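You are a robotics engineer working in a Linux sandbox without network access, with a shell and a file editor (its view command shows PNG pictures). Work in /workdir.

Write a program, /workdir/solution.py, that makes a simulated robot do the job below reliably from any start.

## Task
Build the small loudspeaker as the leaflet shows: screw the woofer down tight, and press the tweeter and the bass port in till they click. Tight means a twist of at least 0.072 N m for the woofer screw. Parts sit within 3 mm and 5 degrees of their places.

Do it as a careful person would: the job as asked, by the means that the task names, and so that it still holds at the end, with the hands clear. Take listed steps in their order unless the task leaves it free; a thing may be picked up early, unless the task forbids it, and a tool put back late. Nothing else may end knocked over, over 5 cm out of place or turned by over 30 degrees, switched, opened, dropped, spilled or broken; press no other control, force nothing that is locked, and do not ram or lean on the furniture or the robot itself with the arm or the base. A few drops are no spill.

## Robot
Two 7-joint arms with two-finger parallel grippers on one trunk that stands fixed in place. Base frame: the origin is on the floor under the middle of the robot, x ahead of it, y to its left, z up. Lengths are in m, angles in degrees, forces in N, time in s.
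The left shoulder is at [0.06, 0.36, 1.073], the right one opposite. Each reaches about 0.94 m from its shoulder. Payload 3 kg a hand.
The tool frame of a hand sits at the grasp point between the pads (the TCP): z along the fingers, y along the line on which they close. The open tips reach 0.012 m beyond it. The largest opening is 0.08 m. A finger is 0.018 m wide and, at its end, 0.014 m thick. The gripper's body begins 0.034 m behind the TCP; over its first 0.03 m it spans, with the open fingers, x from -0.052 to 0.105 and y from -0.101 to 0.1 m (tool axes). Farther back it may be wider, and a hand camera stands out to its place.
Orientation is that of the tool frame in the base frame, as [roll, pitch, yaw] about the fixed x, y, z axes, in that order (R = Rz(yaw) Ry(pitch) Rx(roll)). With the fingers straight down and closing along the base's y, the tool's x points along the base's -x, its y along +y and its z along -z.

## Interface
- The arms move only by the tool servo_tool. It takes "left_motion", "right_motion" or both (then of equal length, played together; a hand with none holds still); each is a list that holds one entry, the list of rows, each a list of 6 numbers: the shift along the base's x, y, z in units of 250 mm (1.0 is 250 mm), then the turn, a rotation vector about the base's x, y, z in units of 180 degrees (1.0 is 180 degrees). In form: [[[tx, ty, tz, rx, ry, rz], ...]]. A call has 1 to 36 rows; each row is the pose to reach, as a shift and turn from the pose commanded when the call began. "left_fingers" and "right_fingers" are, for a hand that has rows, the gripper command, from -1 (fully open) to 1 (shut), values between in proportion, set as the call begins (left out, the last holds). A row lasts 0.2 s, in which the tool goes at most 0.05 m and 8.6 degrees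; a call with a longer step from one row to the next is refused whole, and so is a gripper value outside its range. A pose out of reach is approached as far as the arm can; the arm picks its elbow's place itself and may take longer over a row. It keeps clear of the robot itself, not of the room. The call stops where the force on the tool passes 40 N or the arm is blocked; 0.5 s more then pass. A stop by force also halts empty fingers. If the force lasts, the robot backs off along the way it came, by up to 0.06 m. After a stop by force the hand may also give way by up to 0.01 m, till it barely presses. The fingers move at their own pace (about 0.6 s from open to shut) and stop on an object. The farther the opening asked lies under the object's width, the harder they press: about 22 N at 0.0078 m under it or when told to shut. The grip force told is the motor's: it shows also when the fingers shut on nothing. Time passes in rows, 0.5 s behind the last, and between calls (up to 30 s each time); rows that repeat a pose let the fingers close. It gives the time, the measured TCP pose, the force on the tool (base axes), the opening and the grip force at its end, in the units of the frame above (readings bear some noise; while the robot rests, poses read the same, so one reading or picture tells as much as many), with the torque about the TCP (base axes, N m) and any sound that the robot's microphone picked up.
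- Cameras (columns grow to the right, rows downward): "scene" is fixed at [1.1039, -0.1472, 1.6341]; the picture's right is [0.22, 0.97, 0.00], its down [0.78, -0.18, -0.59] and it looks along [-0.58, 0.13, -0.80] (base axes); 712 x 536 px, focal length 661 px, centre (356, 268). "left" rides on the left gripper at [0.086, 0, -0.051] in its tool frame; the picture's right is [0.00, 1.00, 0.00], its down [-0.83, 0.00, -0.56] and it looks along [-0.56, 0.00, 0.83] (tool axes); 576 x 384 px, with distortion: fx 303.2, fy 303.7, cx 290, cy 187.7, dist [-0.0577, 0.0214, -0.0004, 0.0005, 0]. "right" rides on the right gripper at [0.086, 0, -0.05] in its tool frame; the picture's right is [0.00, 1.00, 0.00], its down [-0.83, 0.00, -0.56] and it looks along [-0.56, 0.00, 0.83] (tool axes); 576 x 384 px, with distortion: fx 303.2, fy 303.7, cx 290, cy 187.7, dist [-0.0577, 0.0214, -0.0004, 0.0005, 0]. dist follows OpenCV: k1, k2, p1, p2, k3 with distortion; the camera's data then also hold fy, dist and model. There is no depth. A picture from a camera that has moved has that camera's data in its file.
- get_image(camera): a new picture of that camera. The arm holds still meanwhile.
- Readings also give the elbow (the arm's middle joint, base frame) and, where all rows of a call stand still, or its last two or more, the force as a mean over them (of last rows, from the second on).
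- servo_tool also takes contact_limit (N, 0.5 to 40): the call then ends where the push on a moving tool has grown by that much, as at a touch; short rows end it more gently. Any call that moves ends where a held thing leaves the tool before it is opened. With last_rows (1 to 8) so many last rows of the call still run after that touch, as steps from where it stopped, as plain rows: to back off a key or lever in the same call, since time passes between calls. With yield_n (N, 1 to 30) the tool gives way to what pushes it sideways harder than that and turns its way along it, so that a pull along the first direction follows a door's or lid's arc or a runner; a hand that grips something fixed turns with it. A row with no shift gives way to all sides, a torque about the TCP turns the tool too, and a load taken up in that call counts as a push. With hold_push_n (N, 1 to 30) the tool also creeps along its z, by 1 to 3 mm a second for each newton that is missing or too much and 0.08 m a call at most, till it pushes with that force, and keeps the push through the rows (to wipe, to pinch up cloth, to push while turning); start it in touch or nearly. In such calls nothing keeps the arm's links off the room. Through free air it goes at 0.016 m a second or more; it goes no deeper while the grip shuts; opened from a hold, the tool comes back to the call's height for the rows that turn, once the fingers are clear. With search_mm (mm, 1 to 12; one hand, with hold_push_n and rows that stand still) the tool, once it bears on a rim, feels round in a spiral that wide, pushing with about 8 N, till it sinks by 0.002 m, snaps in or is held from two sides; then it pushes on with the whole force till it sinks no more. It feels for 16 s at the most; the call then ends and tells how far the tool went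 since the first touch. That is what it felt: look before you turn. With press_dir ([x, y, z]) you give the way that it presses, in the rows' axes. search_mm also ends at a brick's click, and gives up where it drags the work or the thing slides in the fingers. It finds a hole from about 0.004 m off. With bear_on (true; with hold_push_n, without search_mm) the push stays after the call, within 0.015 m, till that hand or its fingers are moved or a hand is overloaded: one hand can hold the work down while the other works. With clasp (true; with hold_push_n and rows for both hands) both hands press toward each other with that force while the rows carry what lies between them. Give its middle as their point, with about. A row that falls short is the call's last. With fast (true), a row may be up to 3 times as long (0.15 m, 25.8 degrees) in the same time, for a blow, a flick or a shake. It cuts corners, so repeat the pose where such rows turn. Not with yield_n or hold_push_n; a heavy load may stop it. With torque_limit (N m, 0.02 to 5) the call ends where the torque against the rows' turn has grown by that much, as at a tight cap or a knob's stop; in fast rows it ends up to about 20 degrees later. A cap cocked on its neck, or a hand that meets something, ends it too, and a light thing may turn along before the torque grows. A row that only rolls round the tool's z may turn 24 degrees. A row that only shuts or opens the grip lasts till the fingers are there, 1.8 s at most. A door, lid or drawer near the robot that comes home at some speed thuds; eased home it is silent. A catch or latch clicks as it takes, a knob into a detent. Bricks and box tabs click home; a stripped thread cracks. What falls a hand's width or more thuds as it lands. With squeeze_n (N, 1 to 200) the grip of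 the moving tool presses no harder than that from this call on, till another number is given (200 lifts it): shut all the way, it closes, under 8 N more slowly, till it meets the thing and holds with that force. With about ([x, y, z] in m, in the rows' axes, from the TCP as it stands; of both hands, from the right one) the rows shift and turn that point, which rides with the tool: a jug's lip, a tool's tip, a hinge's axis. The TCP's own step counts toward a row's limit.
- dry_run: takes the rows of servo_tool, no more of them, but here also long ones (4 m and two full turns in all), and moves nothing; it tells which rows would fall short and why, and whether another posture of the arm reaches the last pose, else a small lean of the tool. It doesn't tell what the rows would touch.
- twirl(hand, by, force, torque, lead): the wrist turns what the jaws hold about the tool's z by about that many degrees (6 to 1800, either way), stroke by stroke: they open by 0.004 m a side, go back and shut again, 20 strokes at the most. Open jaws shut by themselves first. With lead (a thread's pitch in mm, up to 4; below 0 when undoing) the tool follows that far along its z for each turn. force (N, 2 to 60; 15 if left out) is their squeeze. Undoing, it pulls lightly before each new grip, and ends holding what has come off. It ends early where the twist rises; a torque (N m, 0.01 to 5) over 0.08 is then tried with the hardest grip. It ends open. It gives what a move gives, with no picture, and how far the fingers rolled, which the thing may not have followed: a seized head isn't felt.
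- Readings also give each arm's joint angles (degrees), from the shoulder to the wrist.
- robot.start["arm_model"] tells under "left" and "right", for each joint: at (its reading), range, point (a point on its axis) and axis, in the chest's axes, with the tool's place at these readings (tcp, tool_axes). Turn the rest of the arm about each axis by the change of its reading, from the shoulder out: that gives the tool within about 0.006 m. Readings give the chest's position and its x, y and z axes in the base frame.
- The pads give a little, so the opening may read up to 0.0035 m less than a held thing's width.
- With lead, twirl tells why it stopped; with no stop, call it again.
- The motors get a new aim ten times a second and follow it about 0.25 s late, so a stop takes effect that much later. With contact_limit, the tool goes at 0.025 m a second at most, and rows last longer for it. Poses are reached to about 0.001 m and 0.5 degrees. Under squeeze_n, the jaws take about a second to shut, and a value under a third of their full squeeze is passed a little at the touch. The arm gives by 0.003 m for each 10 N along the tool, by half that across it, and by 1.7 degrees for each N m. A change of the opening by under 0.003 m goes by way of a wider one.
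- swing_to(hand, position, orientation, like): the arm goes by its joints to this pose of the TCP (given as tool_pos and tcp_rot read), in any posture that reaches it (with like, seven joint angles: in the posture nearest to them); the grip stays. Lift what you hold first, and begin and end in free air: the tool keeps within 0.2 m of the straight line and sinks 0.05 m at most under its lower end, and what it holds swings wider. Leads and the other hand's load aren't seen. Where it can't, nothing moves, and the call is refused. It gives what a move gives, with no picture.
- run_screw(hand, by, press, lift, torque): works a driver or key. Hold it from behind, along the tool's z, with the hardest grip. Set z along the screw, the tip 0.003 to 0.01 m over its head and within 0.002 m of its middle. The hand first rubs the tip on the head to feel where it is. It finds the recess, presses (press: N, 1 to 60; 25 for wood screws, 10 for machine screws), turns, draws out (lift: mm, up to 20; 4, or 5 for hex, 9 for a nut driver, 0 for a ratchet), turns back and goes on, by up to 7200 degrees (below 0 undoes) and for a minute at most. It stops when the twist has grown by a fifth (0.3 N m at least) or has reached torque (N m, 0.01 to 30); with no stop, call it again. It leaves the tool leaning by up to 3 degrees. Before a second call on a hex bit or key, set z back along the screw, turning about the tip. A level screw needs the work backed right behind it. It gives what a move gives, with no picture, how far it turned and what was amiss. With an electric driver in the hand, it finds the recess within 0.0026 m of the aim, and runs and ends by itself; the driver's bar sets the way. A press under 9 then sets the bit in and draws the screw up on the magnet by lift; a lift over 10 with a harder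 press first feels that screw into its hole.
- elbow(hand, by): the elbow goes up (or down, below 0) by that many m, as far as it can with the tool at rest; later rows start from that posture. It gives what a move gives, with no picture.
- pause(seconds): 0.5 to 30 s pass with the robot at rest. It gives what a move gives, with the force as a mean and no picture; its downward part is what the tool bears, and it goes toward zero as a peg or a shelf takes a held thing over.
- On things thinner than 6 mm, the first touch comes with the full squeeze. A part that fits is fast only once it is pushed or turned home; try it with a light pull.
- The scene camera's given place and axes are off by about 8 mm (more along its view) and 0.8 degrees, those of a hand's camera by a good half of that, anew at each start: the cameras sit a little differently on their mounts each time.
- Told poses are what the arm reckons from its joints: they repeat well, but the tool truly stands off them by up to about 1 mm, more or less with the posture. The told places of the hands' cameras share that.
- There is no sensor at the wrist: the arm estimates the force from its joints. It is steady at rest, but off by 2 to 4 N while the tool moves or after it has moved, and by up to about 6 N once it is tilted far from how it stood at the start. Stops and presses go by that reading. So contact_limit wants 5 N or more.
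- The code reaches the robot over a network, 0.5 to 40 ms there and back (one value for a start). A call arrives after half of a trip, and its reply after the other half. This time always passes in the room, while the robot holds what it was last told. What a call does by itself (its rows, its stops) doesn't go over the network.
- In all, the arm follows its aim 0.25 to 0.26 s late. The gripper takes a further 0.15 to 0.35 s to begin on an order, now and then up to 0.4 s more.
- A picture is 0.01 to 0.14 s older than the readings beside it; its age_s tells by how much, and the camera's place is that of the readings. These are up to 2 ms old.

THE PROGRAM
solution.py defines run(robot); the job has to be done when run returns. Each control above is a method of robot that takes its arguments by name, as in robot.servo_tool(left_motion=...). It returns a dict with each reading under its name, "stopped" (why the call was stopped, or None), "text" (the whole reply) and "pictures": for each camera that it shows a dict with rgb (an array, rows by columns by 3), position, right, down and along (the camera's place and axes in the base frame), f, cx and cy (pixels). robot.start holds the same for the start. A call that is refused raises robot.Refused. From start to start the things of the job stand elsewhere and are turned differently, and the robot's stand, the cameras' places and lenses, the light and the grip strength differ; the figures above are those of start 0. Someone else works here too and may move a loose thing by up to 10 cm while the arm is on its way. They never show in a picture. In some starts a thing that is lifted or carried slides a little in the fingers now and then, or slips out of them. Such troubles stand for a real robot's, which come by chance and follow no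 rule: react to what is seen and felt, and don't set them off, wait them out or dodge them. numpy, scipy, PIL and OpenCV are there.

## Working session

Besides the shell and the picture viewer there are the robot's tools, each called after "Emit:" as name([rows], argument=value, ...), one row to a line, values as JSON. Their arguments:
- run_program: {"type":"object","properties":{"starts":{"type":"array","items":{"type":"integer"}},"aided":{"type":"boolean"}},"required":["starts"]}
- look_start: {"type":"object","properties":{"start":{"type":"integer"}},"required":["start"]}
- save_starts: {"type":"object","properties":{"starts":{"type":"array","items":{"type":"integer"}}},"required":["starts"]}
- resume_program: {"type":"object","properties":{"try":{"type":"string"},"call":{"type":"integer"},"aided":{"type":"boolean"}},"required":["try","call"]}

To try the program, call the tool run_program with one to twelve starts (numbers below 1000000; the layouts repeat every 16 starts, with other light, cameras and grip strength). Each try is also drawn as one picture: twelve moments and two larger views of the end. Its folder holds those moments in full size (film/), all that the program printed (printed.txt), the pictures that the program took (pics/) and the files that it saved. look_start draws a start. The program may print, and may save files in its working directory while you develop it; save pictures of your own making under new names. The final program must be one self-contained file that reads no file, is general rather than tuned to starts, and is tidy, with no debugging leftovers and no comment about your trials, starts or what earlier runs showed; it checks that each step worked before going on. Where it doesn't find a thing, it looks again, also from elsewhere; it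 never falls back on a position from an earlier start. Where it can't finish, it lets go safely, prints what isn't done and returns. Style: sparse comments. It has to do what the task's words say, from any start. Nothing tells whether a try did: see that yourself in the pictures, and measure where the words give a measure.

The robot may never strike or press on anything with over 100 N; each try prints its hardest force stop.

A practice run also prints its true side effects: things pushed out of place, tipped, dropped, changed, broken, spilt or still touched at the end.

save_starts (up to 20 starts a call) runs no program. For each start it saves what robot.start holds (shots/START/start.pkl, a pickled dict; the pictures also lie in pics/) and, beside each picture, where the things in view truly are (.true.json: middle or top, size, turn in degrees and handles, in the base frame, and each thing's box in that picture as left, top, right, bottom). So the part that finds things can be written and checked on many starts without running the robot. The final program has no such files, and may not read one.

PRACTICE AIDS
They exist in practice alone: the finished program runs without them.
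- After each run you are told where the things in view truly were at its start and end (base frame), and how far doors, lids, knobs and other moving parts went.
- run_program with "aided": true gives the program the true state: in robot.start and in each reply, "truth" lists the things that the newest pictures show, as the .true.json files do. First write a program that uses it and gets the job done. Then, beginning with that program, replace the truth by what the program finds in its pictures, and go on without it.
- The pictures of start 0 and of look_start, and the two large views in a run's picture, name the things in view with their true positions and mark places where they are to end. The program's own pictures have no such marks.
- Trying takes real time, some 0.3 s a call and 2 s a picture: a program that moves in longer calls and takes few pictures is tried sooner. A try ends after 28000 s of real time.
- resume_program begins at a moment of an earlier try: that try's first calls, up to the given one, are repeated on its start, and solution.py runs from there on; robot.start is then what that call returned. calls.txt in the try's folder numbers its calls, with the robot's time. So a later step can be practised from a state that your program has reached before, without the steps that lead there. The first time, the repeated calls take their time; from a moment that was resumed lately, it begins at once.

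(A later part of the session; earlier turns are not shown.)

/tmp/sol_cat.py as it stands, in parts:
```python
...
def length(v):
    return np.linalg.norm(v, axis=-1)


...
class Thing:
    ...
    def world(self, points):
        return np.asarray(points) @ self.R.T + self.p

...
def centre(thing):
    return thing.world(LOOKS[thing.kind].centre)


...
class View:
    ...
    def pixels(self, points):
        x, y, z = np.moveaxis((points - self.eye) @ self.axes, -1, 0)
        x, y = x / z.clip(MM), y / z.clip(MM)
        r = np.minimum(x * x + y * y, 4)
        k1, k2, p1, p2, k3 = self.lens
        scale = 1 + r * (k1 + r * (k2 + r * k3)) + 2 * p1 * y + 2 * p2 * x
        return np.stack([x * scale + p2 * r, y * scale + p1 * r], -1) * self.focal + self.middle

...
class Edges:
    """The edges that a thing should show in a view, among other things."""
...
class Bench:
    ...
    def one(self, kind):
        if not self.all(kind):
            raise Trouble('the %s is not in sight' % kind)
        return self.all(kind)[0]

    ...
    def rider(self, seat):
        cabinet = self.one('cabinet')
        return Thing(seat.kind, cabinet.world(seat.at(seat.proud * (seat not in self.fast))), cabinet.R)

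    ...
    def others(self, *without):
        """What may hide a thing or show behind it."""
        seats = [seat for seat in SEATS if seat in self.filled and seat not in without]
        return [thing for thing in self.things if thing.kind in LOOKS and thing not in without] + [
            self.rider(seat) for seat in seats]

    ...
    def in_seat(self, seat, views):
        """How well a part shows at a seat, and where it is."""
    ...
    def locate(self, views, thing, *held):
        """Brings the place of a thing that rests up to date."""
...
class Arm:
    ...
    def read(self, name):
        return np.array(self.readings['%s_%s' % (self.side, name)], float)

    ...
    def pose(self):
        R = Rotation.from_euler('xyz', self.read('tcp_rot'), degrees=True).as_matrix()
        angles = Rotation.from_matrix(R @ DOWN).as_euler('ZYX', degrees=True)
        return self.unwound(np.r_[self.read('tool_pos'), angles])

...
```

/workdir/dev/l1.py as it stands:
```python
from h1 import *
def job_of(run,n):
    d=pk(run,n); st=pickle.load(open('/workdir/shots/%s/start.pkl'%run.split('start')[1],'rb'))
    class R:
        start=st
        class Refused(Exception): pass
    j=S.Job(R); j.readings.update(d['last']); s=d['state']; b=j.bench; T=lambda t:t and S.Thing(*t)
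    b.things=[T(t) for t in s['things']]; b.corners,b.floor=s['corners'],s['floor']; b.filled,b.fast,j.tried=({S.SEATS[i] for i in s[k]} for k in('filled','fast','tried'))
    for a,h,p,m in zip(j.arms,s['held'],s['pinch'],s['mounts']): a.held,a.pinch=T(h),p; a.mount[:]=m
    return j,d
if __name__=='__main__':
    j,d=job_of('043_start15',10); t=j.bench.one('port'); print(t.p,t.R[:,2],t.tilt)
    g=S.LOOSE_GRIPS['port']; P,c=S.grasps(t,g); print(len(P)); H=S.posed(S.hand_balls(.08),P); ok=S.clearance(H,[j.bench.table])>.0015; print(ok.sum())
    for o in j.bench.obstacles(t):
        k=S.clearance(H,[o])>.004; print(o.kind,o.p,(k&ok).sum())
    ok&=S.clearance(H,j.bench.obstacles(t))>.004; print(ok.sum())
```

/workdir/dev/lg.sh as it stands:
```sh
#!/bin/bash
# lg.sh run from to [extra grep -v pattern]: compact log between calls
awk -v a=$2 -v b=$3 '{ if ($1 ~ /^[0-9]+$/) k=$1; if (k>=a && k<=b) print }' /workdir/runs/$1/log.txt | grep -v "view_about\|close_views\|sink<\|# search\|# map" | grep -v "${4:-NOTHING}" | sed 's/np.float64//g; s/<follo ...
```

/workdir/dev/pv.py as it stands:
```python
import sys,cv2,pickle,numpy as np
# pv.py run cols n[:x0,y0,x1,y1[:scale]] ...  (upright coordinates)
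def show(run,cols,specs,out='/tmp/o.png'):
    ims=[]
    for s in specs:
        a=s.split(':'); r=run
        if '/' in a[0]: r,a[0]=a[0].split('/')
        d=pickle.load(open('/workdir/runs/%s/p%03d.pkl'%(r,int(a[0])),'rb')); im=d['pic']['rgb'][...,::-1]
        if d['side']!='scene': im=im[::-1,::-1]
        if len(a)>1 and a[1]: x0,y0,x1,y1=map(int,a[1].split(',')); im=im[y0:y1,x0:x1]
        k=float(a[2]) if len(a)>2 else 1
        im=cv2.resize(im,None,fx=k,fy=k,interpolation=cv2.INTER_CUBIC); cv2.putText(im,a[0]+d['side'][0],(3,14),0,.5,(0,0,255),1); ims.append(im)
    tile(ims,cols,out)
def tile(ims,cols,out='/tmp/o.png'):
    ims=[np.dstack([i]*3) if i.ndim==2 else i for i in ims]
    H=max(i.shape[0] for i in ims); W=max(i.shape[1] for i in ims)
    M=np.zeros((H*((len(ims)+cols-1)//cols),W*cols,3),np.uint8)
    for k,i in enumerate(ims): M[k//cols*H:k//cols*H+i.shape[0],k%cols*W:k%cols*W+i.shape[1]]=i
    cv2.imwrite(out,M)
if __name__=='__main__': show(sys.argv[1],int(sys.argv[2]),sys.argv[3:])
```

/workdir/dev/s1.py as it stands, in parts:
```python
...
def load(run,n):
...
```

```bash
cd /workdir/dev; cat >> cling.py <<'EOF'
print()
by=collections.defaultdict(list)
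for r in rows:
    d=pk(r[1],r[2]); by[r[1]].append('%s%s %.1f f%.0f x%.1f z%.1f p%d t%d>%d'%('!!' if r[0] else '',r[3],r[4],d['last'][d['side']+'_grasp_force'],r[6][0],r[6][2],r[7],r[8],r[9]))
for k,v in by.items(): print(k[:3]+k[9:],' | '.join(v))
EOF
python cling.py | sed 's/np.float64//g' | tail -n +16 | cut -c1-200; python pv.py 059_start10 2 33:120,0,200,100:6 33:380,0,460,100:6
```

```text
 [ 4.    0.9  10.7 ]]

0511 r 7.8 f34 x-0.0 z5.1 p6 t4>3 | r 7.8 f34 x0.5 z6.0 p5 t0>1 | r 8.2 f34 x-3.8 z5.7 p-19 t4>2 | !!r 7.5 f34 x0.8 z5.6 p5 t5>5 | r 7.8 f34 x4.0 z9.6 p31 t37>46
05114 l 7.9 f26 x0.7 z5.9 p15 t4>4 | r 7.9 f26 x-0.6 z5.6 p21 t1>1 | l 8.1 f25 x0.1 z5.7 p35 t0>0 | r 7.9 f26 x-7.4 z8.0 p-19 t48>85
0519 r 8.0 f23 x-0.7 z8.6 p-24 t3>3 | r 8.0 f21 x-0.0 z8.4 p35 t1>1 | l 8.0 f22 x1.1 z9.5 p41 t1>1 | l 8.0 f22 x-0.1 z8.1 p6 t1>1
05214 l 7.9 f26 x1.0 z10.7 p50 t1>0
0540 r 7.8 f22 x-0.7 z4.8 p0 t4>1 | r 8.4 f22 x1.5 z6.2 p35 t1>1 | r 8.0 f22 x-0.3 z9.2 p40 t3>2
0541 r 7.8 f34 x-1.0 z5.5 p4 t3>4 | r 7.8 f34 x-0.5 z5.4 p5 t1>0 | r 7.8 f34 x-3.9 z6.0 p-19 t1>1 | l 7.8 f34 x-1.2 z5.2 p10 t4>4
0542 r 8.0 f27 x1.9 z5.5 p2 t3>4 | r 8.0 f27 x1.8 z6.3 p35 t2>1 | r 8.0 f26 x-0.5 z7.1 p34 t3>3 | l 8.2 f27 x3.8 z5.5 p35 t1>1
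0543 l 7.8 f41 x1.2 z5.3 p-10 t1>0 | l 7.8 f40 x1.6 z6.4 p10 t1>1 | r 7.8 f41 x1.4 z6.2 p16 t0>0
0544 r 7.7 f45 x1.4 z5.9 p11 t1>1 | r 7.7 f45 x-2.6 z5.9 p-9 t1>1 | l 7.9 f45 x-0.2 z5.5 p35 t2>0 | r 7.7 f45 x0.1 z5.7 p40 t1>1
0545 l 7.8 f40 x-5.5 z5.6 p26 t0>1 | l 7.8 f40 x0.1 z8.3 p35 t2>1 | r 7.8 f40 x0.3 z5.8 p-9 t1>1 | l 7.8 f40 x0.1 z5.5 p11 t1>1
0547 l 8.0 f29 x3.7 z4.1 p-14 t1>0 | r 8.0 f29 x1.5 z5.5 p30 t2>2 | r 8.0 f29 x0.7 z5.8 p40 t1>1 | l 8.0 f29 x2.1 z5.9 p13 t4>4
0554 r 7.7 f45 x-0.7 z5.6 p40 t1>1 | r 7.5 f45 x-2.6 z-1.8 p21 t149>150 | l 7.7 f45 x-0.6 z10.3 p72 t1>1 | l 7.7 f46 x-0.5 z5.3 p-24 t48>59
0559 r 8.0 f22 x-4.0 z9.0 p0 t1>1 | r 8.0 f22 x-3.0 z10.6 p7 t2>2 | r 8.0 f22 x4.0 z5.2 p-6 t7>0 | l 8.0 f22 x-4.4 z9.7 p-1 t5>4
0570 r 8.0 f22 x0.0 z6.0 p-30 t1>1 | l 8.0 f22 x0.4 z7.7 p45 t1>2 | l 8.2 f22 x-0.4 z5.9 p-14 t1>1 | l 8.0 f22 x0.5 z9.2 p13 t5>1
0573 l 8.1 f41 x-1.0 z5.5 p-9 t2>3 | r 7.8 f41 x1.2 z6.2 p16 t1>1 | l 7.8 f41 x0.6 z7.0 p16 t0>1 | l 7.8 f41 x-1.0 z10.5 p0 t3>3
0574 r 7.7 f45 x3.3 z4.9 p-5 t4>4 | l 7.7 f45 x-0.2 z5.2 p35 t1>1 | r 7.7 f45 x0.2 z5.9 p40 t1>0 | r 7.9 f45 x0.2 z6.3 p14 t3>3
0576 l 8.0 f43 x-1.3 z5.3 p-4 t2>1 | r 7.6 f43 x-0.9 z5.2 p0 t1>1 | l 7.6 f43 x-0.3 z5.2 p10 t3>2 | r 8.0 f43 x-0.2 z6.7 p35 t1>1
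0578 r 8.1 f32 x0.7 z6.7 p16 t0>0 | r 7.8 f32 x-2.6 z8.9 p-1 t3>1 | r 8.1 f32 x0.4 z6.1 p30 t1>1 | r 7.8 f32 x2.2 z4.7 p6 t1>1
0579 r 8.0 f22 x0.6 z8.5 p35 t4>3 | r 8.0 f22 x-1.3 z5.2 p45 t1>1 | r 8.0 f22 x0.4 z8.5 p8 t2>0 | l 8.0 f22 x-0.7 z5.8 p-25 t0>1
062102 r 7.8 f27 x0.1 z5.1 p5 t5>2 | l 7.8 f27 x-1.0 z6.7 p-14 t1>1 | l 8.1 f27 x2.0 z5.5 p10 t2>2 | r 8.1 f27 x-0.7 z5.2 p35 t2>2
062104 r 7.8 f30 x-0.0 z5.0 p1 t1>2 | r 8.4 f30 x-1.3 z6.6 p-4 t3>1 | r 8.1 f30 x-1.0 z5.1 p31 t0>1 | !!r 7.5 f30 x0.1 z5.3 p0 t2>1 | !!r 7.5 f30 x-0.1 z5.6 p2 t3>2 | !!r 7.5 f30 x-0.3 z5.4 p2 t3>3
062105 r 7.9 f29 x0.6 z7.4 p35 t0>0 | r 7.8 f31 x1.4 z8.6 p20 t3>2 | r 7.9 f30 x-0.8 z6.3 p-4 t6>0 | l 7.9 f30 x-0.4 z5.7 p-25 t1>1
062106 r 7.7 f42 x3.3 z5.4 p-9 t1>1 | r 7.7 f41 x1.5 z7.7 p-9 t1>1 | l 8.0 f42 x0.7 z7.9 p-15 t3>1 | l 8.0 f41 x-0.1 z6.2 p35 t0>0
062107 r 7.8 f26 x-0.0 z5.3 p0 t1>1 | r 7.8 f26 x-1.2 z6.2 p0 t3>3 | r 8.0 f26 x1.4 z6.4 p31 t2>1 | r 8.0 f26 x0.2 z5.9 p-18 t2>2
062108 l 8.0 f29 x0.1 z5.9 p-9 t1>1 | r 8.1 f29 x3.2 z6.8 p-5 t3>3 | r 8.0 f30 x3.7 z4.6 p-6 t5>1 | l 7.8 f29 x1.9 z9.1 p39 t3>1
062109 l 8.0 f44 x2.4 z7.5 p-5 t1>1 | r 7.7 f44 x-0.1 z5.2 p6 t1>2 | r 7.7 f44 x-0.8 z6.4 p16 t1>1 | l 7.7 f44 x0.3 z5.4 p31 t1>1
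062110 l 7.7 f40 x-1.0 z5.7 p15 t1>1 | r 7.7 f40 x-0.2 z5.3 p-15 t2>1 | r 8.0 f40 x-0.3 z6.6 p36 t0>1 | l 7.7 f40 x0.8 z3.8 p-20 t0>0
062111 r 7.8 f43 x-0.9 z5.2 p1 t0>1 | r 7.6 f42 x-0.3 z8.6 p30 t0>1 | l 7.9 f43 x-0.9 z5.8 p36 t2>1
```

View /tmp/o.png

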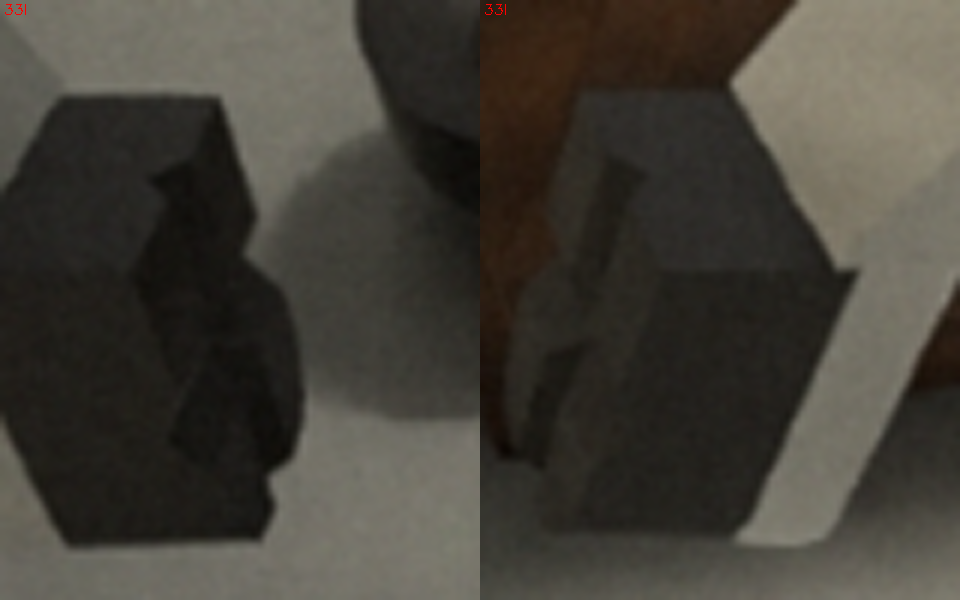

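```bash
cd /workdir; W=150 dev/lg.sh 062_start109 186 197 "follow_route<park"| grep -v "move<aim"; W=150 dev/lg.sh 062_start110 112 118 | grep "#"; W=150 dev/lg.sh 062_start111 131 138 | grep "#"; grep "in_seat" runs/062_start110/log.txt | head -4 | cut -c1-120;  cd dev; cat > iv.py <<'EOF'
# iv.py run:pic ... : screw seats in release pictures
from s1 import *
from pv import tile
import cv2
ims=[]
for a in sys.argv[1:]:
    run,n=a.split(':'); j,arm,v,T=load(run,int(n)); d=pk(run,int(n)); b=j.bench
    seat=min(S.SCREWS,key=lambda s:S.length(b.rider(s).p-arm.pose[:3])); b.locate([v],b.one('cabinet'),b.rider(seat))
    s,t=b.in_seat(seat,[v]); r=b.rider(seat); print(a,'%.2f'%s,((t.p-r.p)*1000).round(1),'tilt %.0f'%t.tilt,'hand',arm.pose[3:5].round(),min(T,key=lambda x:S.length(np.array(x['centre'])-r.p)))
    ims+=[ov(d,v,t,b.others(seat),4,36)]
    c=v.pixels(t.world([0,0,.01])); im=cv2.getRectSubPix(d['pic']['rgb'][...,::-1].copy(),(72,72),tuple(map(float,c)))[::-1,::-1]; ims.append(cv2.resize(np.uint8(255*(im/255.)**.7),None,fx=4,fy=4,interpolation=cv2.INTER_CUBIC))
tile(ims,6)
EOF
python iv.py 062_start109:49 062_start110:34 062_start111:37
```

```text
186 pic 47 left aim
   # locate 0.75 cabinet err [ 1.1  0.5 -0. ] yaw -0.1 tilt 0.0/0
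   # held 0.29 screw err [ 1.1 -0.1 -0.7] yaw -4.3 tilt 0.4/1
191 l feel [0.5894,0.0319,0.8501] [179.2,-30.6,137.5] w0.0077 q[28,48,8,78,-11,86,-4] 
192 l feel [0.5897,0.0318,0.8484] [179.2,-30.6,137.5] w0.0077 q[28,48,8,77,-11,86,-4] 
193 pic 48 left still_upright
   # held 0.28 screw err [ 0.9 -0.1 -0.7] yaw -3.9 tilt 0.6/1
194 l fingers<release<fit [0.5895,0.0315,0.8478] [179.2,-30.6,137.5] w0.0189 q[28,48,8,77,-11,86,-4] 
195 l rise<release<fit [0.5896,0.0317,0.8778] [179.2,-30.6,137.5] w0.0189 q[28,46,8,77,-10,88,-5] 
196 pic 49 left fit
   # locate 0.79 cabinet err [ 0.8  0.3 -0. ] yaw -0.2 tilt 0.0/0
   # in_seat 0.43 screw err [0.5 0.1 0.3] yaw -81.2 tilt 0.2/0 off [0.2 0.1 0.4] 0.0
197 l fingers<take_back<fit [0.5896,0.0316,0.8776] [179.2,-30.6,137.5] w0.0 q[28,46,8,77,-10,88,-5] 
   # SETBACK Trouble('the screw is not in its place') 
   # held 0.32 screw err [0.2 1.2 0.2] yaw -77.4 tilt 0.4/1
   # locate 0.76 cabinet err [0.3 1.4 0. ] yaw 0.3 tilt 0.0/0
   # in_seat 0.45 screw err [ 0.2  0.9 -0.2] yaw -89.7 tilt 0.2/0 off [ 0.1 -0.  -0.2] -0.0
   # SETBACK Trouble('the screw is not in its place') 
   # held 0.26 screw err [ 0.2  0.8 -0.7] yaw 2.3 tilt 0.1/1
   # locate 0.78 cabinet err [ 0.6 -0.3 -0. ] yaw -0.5 tilt 0.0/0
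   # in_seat 0.45 screw err [0.9 0.2 0.4] yaw -21.5 tilt 0.2/0 off [0.  0.2 0.4] -0.0
   # SETBACK Trouble('the screw is not in its place') 
   # in_seat 0.90 woofer err [ 0.1  1.2 -0.3] yaw 0.4 tilt 0.1/0 off [-0.1 -0.2 -0.3] 0.1
   # in_seat 0.45 screw err [ 0.2  0.9 -0.2] yaw -89.7 tilt 0.2/0 off [ 0.1 -0.  -0.2] -0.0
   # in_seat 0.52 screw err [-0.6  0.7 -0. ] yaw -89.8 tilt 0.1/0 off [-0.2  0.2 -0. ] -0.0
   # in_seat 0.60 screw err [ 0.8 -0.9 -0.3] yaw 37.3 tilt 0.2/0 off [ 0.3 -0.  -0.3] 0.0
062_start109:49 0.43 [0.2 0.1 0.4] tilt 0 hand [-42.  31.] {'name': 'woofer screw', 'centre': [0.588, 0.034, 0.832], 'size': [0.009, 0.009, 0.02], 'yaw': -94.0, 'tilt': 0, 'foot_top_z': [0.822, 0.842]}
062_start110:34 0.45 [ 0.1 -0.  -0.2] tilt 0 hand [-213.   15.] {'name': 'woofer screw', 'centre': [0.523, 0.0, 0.832], 'size': [0.009, 0.009, 0.02], 'yaw': -86.0, 'tilt': 0, 'foot_top_z': [0.822, 0.842]}
062_start111:37 0.45 [0.  0.2 0.4] tilt 0 hand [134.  30.] {'name': 'woofer screw', 'centre': [0.52, 0.036, 0.832], 'size': [0.009, 0.009, 0.02], 'yaw': 21.0, 'tilt': 0, 'foot_top_z': [0.822, 0.842]}
```

View /tmp/o.png

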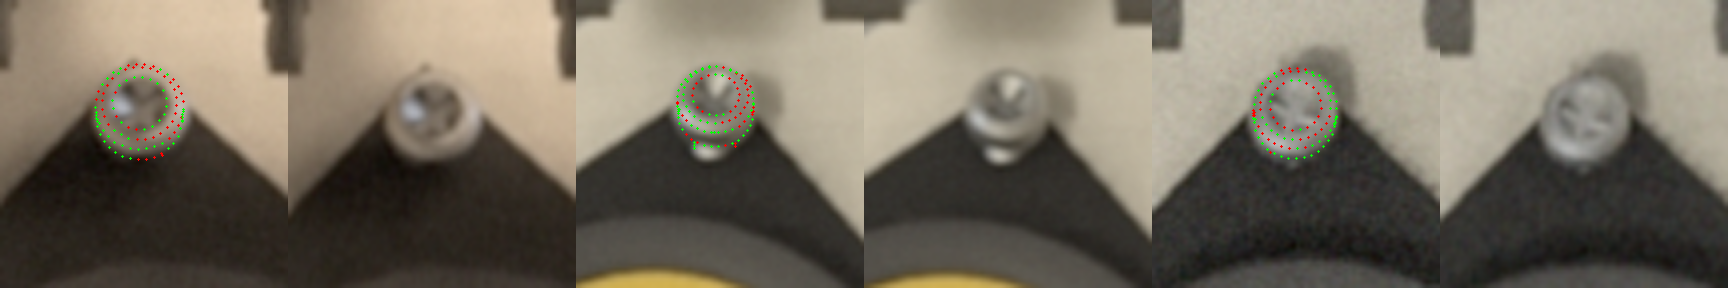

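```bash
cd /workdir/dev; cat > is1.py <<'EOF'
from s1 import *
F=[];E=[]
for f in sorted(glob.glob('/workdir/runs/05[1-8]*/log.txt')+glob.glob('/workdir/runs/062*/log.txt')):
    run=f.split('/')[3]; L=open(f).read().split('\n')
    pics=[(int(m.group(1)),m.group(2)) for m in (re.match(r'\d+ pic (\d+) \w+ (\S+)',l) for l in L) if m]
    for k,(n,tag) in enumerate(pics[:-1]):
        if tag.startswith('still_upright') and pics[k+1][1]=='fit':
            try: j,arm,v,T=load(run,n+1)
            except FileNotFoundError: continue
            b=j.bench
            if not T or S.WOOFER not in b.filled or not pk(run,n)['state']['held'][arm.side=='left']: continue
            near=min(S.SCREWS,key=lambda s:S.length(b.rider(s).p-arm.pose[:3]))
            try: b.locate([v],b.one('cabinet'),b.rider(near))
            except S.Trouble: continue
            for seat in S.SCREWS:
                if seat in b.filled: continue
                r=b.rider(seat); d=min(S.length(np.array(x['centre'])-S.centre(r)) for x in T)
                s,t=b.in_seat(seat,[v])
                if d<.003: F.append(round(s,2))
                elif seat is near or len(S.Edges(v,r,b.others(seat)))>40: E.append((round(s,2),seat is near,round(d*1000),run,n+1,((t.p-r.p)*1000).round().tolist()))
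print(len(F),sorted(F)[:25]); print(len(E)); [print(e) for e in sorted(E)[::-1][:14]]; print([e for e in E if e[1]])
EOF
python is1.py | sed 's/np.float64//g'
```

```text
102 [(0.41), (0.43), (0.45), (0.45), (0.46), (0.48), (0.49), (0.5), (0.5), (0.51), (0.51), (0.51), (0.52), (0.52), (0.52), (0.52), (0.52), (0.53), (0.53), (0.53), (0.53), (0.54), (0.54), (0.54), (0.54)]
111
((0.48), False, 62, '055_start9', 172, [-0.0, 0.0, -8.0])
((0.46), False, 61, '057_start0', 38, [2.0, -2.0, -3.0])
((0.45), False, 62, '054_start1', 50, [2.0, 0.0, -2.0])
((0.45), False, 62, '051_start1', 45, [2.0, -0.0, -1.0])
((0.44), True, 7, '055_start4', 343, [-2.0, -0.0, -1.0])
((0.44), False, 63, '062_start109', 39, [-0.0, -2.0, -6.0])
((0.42), False, 62, '057_start9', 105, [-0.0, 0.0, -7.0])
((0.41), False, 88, '054_start2', 31, [0.0, 2.0, -6.0])
((0.4), False, 89, '062_start102', 29, [-2.0, -0.0, -6.0])
((0.37), True, 15, '051_start1', 74, [-1.0, 1.0, -3.0])
((0.37), True, 6, '051_start14', 59, [-0.0, 0.0, 1.0])
((0.37), False, 62, '055_start4', 247, [1.0, 2.0, -2.0])
((0.36), False, 89, '062_start109', 34, [2.0, -1.0, -7.0])
((0.36), False, 61, '054_start2', 36, [-0.0, -3.0, 2.0])
[((0.12), True, 34, '051_start1', 50, [0.0, -0.0, -1.0]), ((0.37), True, 15, '051_start1', 74, [-1.0, 1.0, -3.0]), ((0.37), True, 6, '051_start14', 59, [-0.0, 0.0, 1.0]), ((0.32), True, 14, '055_start4', 189, [1.0, -1.0, 5.0]), ((0.44), True, 7, '055_start4', 343, [-2.0, -0.0, -1.0]), ((0.11), True, 32, '062_start104', 44, [-0.0, 0.0, -1.0]), ((0.1), True, 32, '062_start104', 57, [-0.0, -0.0, -0.0]), ((0.1), True, 32, '062_start104', 70, [-0.0, 0.0, -0.0])]
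```

```bash
cd /workdir; awk '{ if ($1 ~ /^[0-9]+$/) k=$1; if (k>=250 && k<=258 || k>=310 && k<=316 || k>=366 && k<=376) print }' runs/062_start109/log.txt | sed 's/<fetch<fit//; s/, /,/g; s/np.float64//g' | grep -v "park\|view_about\|close_v\|# search\|# map" | cut -c1-230; echo; awk '{ if ($1 ~ /^[0-9]+$/) k=$1; if (k>=262 && k<=280 || k>=326 && k<=333 || k>=378 && k<=385) print }' runs/062_start111/log.txt | sed 's/<fetch<fit//; s/, /,/g; s/np.float64//g' | grep -v "park\|view_about\|close_v\|# search" | cut -c1-200
```

```text
251 t501.4 l move<follow_route<travel<reach<approach<grasp<take [0.5657,-0.0046,0.9069] [-179.9,-0.2,20.6] w0.0189 F[0.3,0.8,0.5] q[21,25,16,110,-10,46,-117] 
252 t502.4 l move<follow_route<travel<reach<approach<grasp<take [0.5699,-0.0283,0.8773] [179.9,0.2,8.1] w0.0189 F[-0.4,0.3,-0.1] q[21,31,18,106,-12,44,-127] 
253 t504.4 l feel<grasp<take [0.5698,-0.0278,0.8535] [179.9,0.2,8.2] w0.0189 F[-0.3,-0.7,-0.1] q[21,34,17,106,-14,42,-126] 
254 t505.3 l feel<grasp<take [0.5701,-0.0289,0.8472] [179.9,0.2,8.2] w0.0189 F[0.3,0.3,0.5] q[22,34,17,106,-14,42,-126] 
255 t506.8 l feel<grasp<take [0.5702,-0.0291,0.8427] [180.0,0.2,8.2] w0.0189 F[0.2,0.3,2.6] q[22,35,16,106,-14,41,-126] 
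256 t508.7 l fingers<grasp<take [0.5703,-0.0292,0.8427] [180.0,0.1,8.2] w0.0 F[0.4,-0.4,3.3] q[22,35,16,106,-14,41,-126] 
257 t509.6 l fingers<grasp<take [0.5699,-0.0293,0.8428] [-179.9,0.1,8.2] w0.0088 F[0.0,0.8,-0.1] q[22,35,16,106,-14,41,-125] ['stopped in row 1 (left hand): the force on the tool passed its limit at 40 N (the readings are from aft
258 t511.6 l fingers<grasp<take [0.5699,-0.0294,0.8427] [-179.9,0.1,8.2] w0.0192 F[0.3,0.2,-0.7] q[22,35,16,106,-14,41,-125] 
   # SETBACK Trouble('the fingers missed the screw') 
310 t643.1 r move<follow_route<travel<reach<approach<grasp<take [0.6524,0.108,0.8586] [179.9,-5.0,-119.8] w0.0189 F[-0.3,-1.0,-1.8] q[38,56,2,63,-3,66,-20] 
311 t645.6 r move<follow_route<travel<reach<approach<grasp<take [0.5494,-0.034,0.8773] [179.9,-0.3,-176.3] w0.0189 F[0.9,1.3,-1.3] q[41,23,-8,119,5,39,26] 
312 t647.5 r feel<grasp<take [0.5504,-0.0346,0.8534] [179.9,-0.3,-176.3] w0.0189 F[-2.1,-1.0,1.6] q[41,26,-7,119,6,36,26] 
313 t648.5 r feel<grasp<take [0.5505,-0.0343,0.8471] [179.9,-0.3,-176.3] w0.0189 F[0.8,0.2,-0.2] q[41,26,-7,119,6,36,26] 
314 t650.0 r feel<grasp<take [0.5501,-0.0334,0.8422] [179.9,-0.3,-176.3] w0.0189 F[-0.2,-1.3,-0.2] q[41,27,-7,119,6,35,26] 
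315 t651.9 r fingers<grasp<take [0.5501,-0.0334,0.8422] [179.9,-0.3,-176.3] w0.0 F[-0.6,-1.7,-0.7] q[41,27,-7,119,6,35,26] 
316 t653.9 r fingers<grasp<take [0.5501,-0.0334,0.8422] [179.9,-0.3,-176.3] w0.0189 F[-1.0,-2.2,-0.8] q[41,27,-7,119,6,35,26] 
   # SETBACK Trouble('the fingers missed the screw') 
366 t775.5 l run_down<drive [0.5257,0.0278,1.0282] [179.9,-0.5,-10.7] w0.042 F[0.4,0.2,3.9] q[21,6,15,117,-2,56,-154] 
367 t778.6 l run_down<drive [0.5267,0.0278,1.0279] [179.7,-0.6,-10.6] w0.042 F[0.5,-1.0,-3.5] q[21,6,15,117,-2,56,-154] ['touch']
368 t785.1 l run_down<drive [0.5268,0.0277,1.0276] [179.8,-0.6,-10.5] w0.042 F[0.0,-0.5,3.0] q[21,7,15,117,-2,56,-154] 
369 t786.8 l run_down<drive [0.5271,0.0279,1.0276] [179.7,-0.7,-10.6] w0.042 F[0.6,-0.8,-5.1] q[21,6,15,117,-2,56,-154] ['touch']
   # run_down True sunk 8.6
370 t787.7 l rise<drive [0.5268,0.0278,1.0563] [179.8,-0.6,-10.6] w0.042 F[-0.2,0.2,-4.8] q[21,5,15,115,-2,60,-154] 
   # place (0,(164.99999999999997),0)
371 t789.0 l move<follow_route<travel<aim<drive [0.5821,0.0944,1.0502] [179.9,-0.9,-10.7] w0.042 F[-0.4,-1.0,-3.0] q[16,7,11,113,-2,59,-162] 
372 pic 102 left aim<drive
   # locate 0.66 cabinet err [ 0.4  0.5 -0. ] yaw -0.3 tilt 0.0/0
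   # held 0.70 driver err [-0.2 -0.4 -0.8] yaw 0.4 tilt 0.5/0
373 t790.0 l move<aim<drive [0.5837,0.095,1.0499] [179.5,-1.1,-10.2] w0.042 F[-0.4,-0.3,-3.5] q[16,7,11,113,-1,59,-162] 
374 t790.9 l sink<run_down<drive [0.5836,0.0958,1.0461] [179.5,-1.1,-10.2] w0.042 F[0.6,-0.5,-3.9] q[16,7,11,114,-2,58,-162] 
375 t791.9 l sink<run_down<drive [0.5838,0.0958,1.0421] [179.5,-1.1,-10.2] w0.042 F[-0.2,0.2,-2.5] q[16,8,11,114,-2,58,-162] 
376 t792.8 l sink<run_down<drive [0.5835,0.0957,1.0378] [179.5,-1.1,-10.2] w0.042 F[0.1,0.4,-2.8] q[16,8,11,114,-2,57,-162] 

274 t598.2 r move<follow_route<travel<reach<approach<grasp<take [0.5535,-0.0895,0.8753] [180.0,-0.2,-9.8] w0.019 F[-2.4,0.7,-0.9] q[-12,25,41,124,-26,39,-124] 
275 t599.9 r feel<grasp<take [0.5539,-0.0897,0.8524] [179.9,-0.2,-10.0] w0.019 F[-0.4,-0.6,0.1] q[-10,28,38,123,-29,37,-121] 
276 t600.9 r feel<grasp<take [0.5536,-0.0894,0.8458] [179.9,-0.2,-10.0] w0.019 F[-1.9,-0.4,-0.4] q[-10,29,38,123,-30,37,-121] 
277 t602.4 r feel<grasp<take [0.5539,-0.0895,0.8423] [180.0,-0.2,-10.0] w0.019 F[-0.6,1.1,-0.3] q[-9,29,37,123,-30,36,-121] 
278 t603.3 r fingers<grasp<take [0.5536,-0.0895,0.8424] [-179.9,-0.1,-9.9] w0.0081 F[-0.6,0.2,-1.4] q[-9,30,37,123,-30,36,-121] ['stopped in row 1 (right hand): the force on the tool passed its limit 
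279 t605.2 r fingers<grasp<take [0.5536,-0.0895,0.8424] [-179.9,-0.1,-9.9] w0.0 F[-0.4,0.3,-1.7] q[-9,30,37,123,-30,36,-121] 
280 t607.1 r fingers<grasp<take [0.5536,-0.0895,0.8424] [-179.9,-0.1,-9.9] w0.019 F[-0.2,0.5,-1.0] q[-9,30,37,123,-30,36,-121] 
   # SETBACK Trouble('the fingers missed the screw') 
328 t742.6 r move<follow_route<travel<reach<approach<grasp<take [0.5534,-0.0885,0.8769] [180.0,-0.1,-1.7] w0.019 F[-0.3,1.0,-1.6] q[-16,27,45,123,-29,40,-130] 
329 t744.3 r feel<grasp<take [0.5538,-0.0894,0.8543] [-180.0,-0.2,-1.9] w0.019 F[0.0,-0.3,-0.3] q[-14,30,42,123,-32,38,-128] 
330 t745.2 r feel<grasp<take [0.5529,-0.089,0.8464] [-179.9,-0.2,-1.9] w0.019 F[-0.7,-0.3,-1.1] q[-13,30,41,123,-33,38,-127] 
331 t746.8 r feel<grasp<take [0.5531,-0.0891,0.8422] [-180.0,-0.2,-1.9] w0.019 F[0.4,0.2,-0.8] q[-13,31,41,123,-34,37,-126] 
332 t748.5 r fingers<grasp<take [0.5533,-0.0893,0.8421] [-180.0,-0.2,-1.9] w0.0 F[-0.2,-1.3,1.0] q[-13,31,41,123,-34,37,-126] 
333 t750.2 r fingers<grasp<take [0.5532,-0.0892,0.8422] [-179.9,-0.1,-1.9] w0.0189 F[-1.1,-0.3,1.6] q[-13,31,41,123,-34,37,-127] 
   # SETBACK Trouble('the fingers missed the screw') 
380 t884.2 r move<follow_route<travel<reach<approach<grasp<take [0.5391,-0.0874,0.8771] [-179.8,-0.2,178.9] w0.019 F[-0.5,-0.2,-1.5] q[4,20,25,127,-14,37,40] 
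381 t885.9 r feel<grasp<take [0.5391,-0.0884,0.8537] [-179.8,-0.1,179.2] w0.019 F[-0.6,0.0,-0.7] q[5,22,24,127,-16,34,42] 
382 t886.9 r feel<grasp<take [0.5384,-0.088,0.8471] [-179.8,-0.2,179.2] w0.019 F[-1.1,1.5,-0.3] q[6,23,23,127,-17,33,42] 
383 t888.7 r feel<grasp<take [0.5385,-0.0878,0.8424] [-179.8,-0.2,179.2] w0.019 F[-2.6,0.4,-1.0] q[6,24,23,126,-17,33,42] ['touch']
384 t890.6 r fingers<grasp<take [0.5385,-0.0878,0.8424] [-179.8,-0.2,179.2] w0.0 F[-2.0,0.6,-1.6] q[6,24,23,126,-17,33,42] 
385 t892.5 r fingers<grasp<take [0.5385,-0.0878,0.8424] [-179.8,-0.2,179.2] w0.019 F[-1.1,0.6,-2.4] q[6,24,23,126,-17,33,42] 
   # SETBACK Trouble('the fingers missed the screw') 
```

```bash
cd /workdir; grep -n "pic \|# search\|# map\|in_seat" runs/062_start111/log.txt | awk -F'pic ' '{split($2,a," "); if (a[1]>0) k=a[1]; if (k>=70 && k<=77) print}' | sed 's/np.float64//g; s/, /,/g' | cut -c1-520; grep -n "pic \|# search\|# map\|in_seat" runs/062_start109/log.txt | awk -F'pic ' '{split($2,a," "); if (a[1]>0) k=a[1]; if (k>=58 && k<=68) print}' | sed 's/np.float64//g; s/, /,/g' | cut -c1-320; cd dev;  python pv.py 062_start111 3 72 73 74 75 76 77
```

```text
304:251 pic 70 left view_about<survey<look_round
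306:253 pic 71 left view_about<survey<look_round
307:   # search port 9 [((0.81),[408.0,-90.0,730.0],0)]
308:   # search tweeter 9 [((0.76),[496.0,199.0,730.0],0)]
309:   # search screw 9 [((0.4),[522.0,35.0,850.0],180),((0.37),[813.0,-112.0,732.0],81),((0.36),[707.0,79.0,750.0],180),((0.32),[768.0,-9.0,732.0],81),((0.31),[542.0,-70.0,832.0],81),((0.24),[413.0,-74.0,730.0],0)]
310:   # map [('cabinet',[551.0,5.0]),('leaflet',[610.0,253.0]),('stand',[718.0,176.0]),('driver',[717.0,173.0]),('block',[715.0,-27.0]),('rack',[936.0,-12.0]),('hand driver',[627.0,-122.0]),('wall',[0.0,510.0]),('port',[408.0,-90.0]),('tweeter',[496.0,199.0])] doubts [((0.4),'screw',[522.0,35.0,850.0],180),((0.37),'screw',[813.0,-112.0,732.0],81),((0.36),'screw',[707.0,79.0,750.0],180),((0.32),'screw',[768.0,-9.0,732.0],81),((0.31),'screw',[542.0,-70.0,832.0],81),((0.24),'screw',[413.0,-74.0,730.0],0),((0.29),'scr
311:   # in_seat 0.00 screw err [-0.  -0.3 -1. ] yaw -21.1 tilt 0.0/0 off [ 0.  0. -1.] 0.0
315:257 pic 72 right close_views<clear_doubts<look_round
317:259 pic 73 right close_views<clear_doubts<look_round
321:263 pic 74 left close_views<clear_doubts<look_round
324:266 pic 75 left close_views<clear_doubts<look_round
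329:271 pic 76 right close_views<clear_doubts<look_round
331:273 pic 77 right close_views<clear_doubts<look_round
271:218 pic 58 left view_about<survey<look_round
272:   # search port 9 [((0.88),[433.0,114.0,730.0],0)]
273:   # search tweeter 9 [((0.81),[540.0,253.0,730.0],0)]
274:   # search screw 9 [((0.41),[839.0,16.0,732.0],81),((0.41),[591.0,47.0,832.0],81),((0.28),[544.0,134.0,832.0],81),((0.25),[562.0,-17.0,832.0],81),((0.24),[534.0,126.0,830.0],0),((0.2),[551.0,-9.0,850.0],180)]
275:   # map [('cabinet',[554.0,62.0]),('leaflet',[562.0,354.0]),('stand',[733.0,190.0]),('driver',[733.0,188.0]),('block',[716.0,73.0]),('rack',[937.0,87.0]),('hand driver',[656.0,-26.0]),('wall',[0.0,600.0]),('port',[433.0,114.0]),('tweeter',[540.0,253.0])] doubts [((0.41),'screw',[839.0,16.0,732.0],81),((0.41),'scre
276:   # in_seat 0.00 screw err [-0.3  0.1 -1. ] yaw -81.2 tilt 0.0/0 off [ 0.  0. -1.] -0.0
280:222 pic 59 right close_views<clear_doubts<look_round
282:224 pic 60 right close_views<clear_doubts<look_round
286:228 pic 61 left close_views<clear_doubts<look_round
288:230 pic 62 left close_views<clear_doubts<look_round
292:234 pic 63 right close_views<clear_doubts<look_round
294:236 pic 64 right close_views<clear_doubts<look_round
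298:240 pic 65 left close_views<clear_doubts<look_round
300:242 pic 66 left close_views<clear_doubts<look_round
304:246 pic 67 right close_views<clear_doubts<look_round
306:248 pic 68 right close_views<clear_doubts<look_round
```

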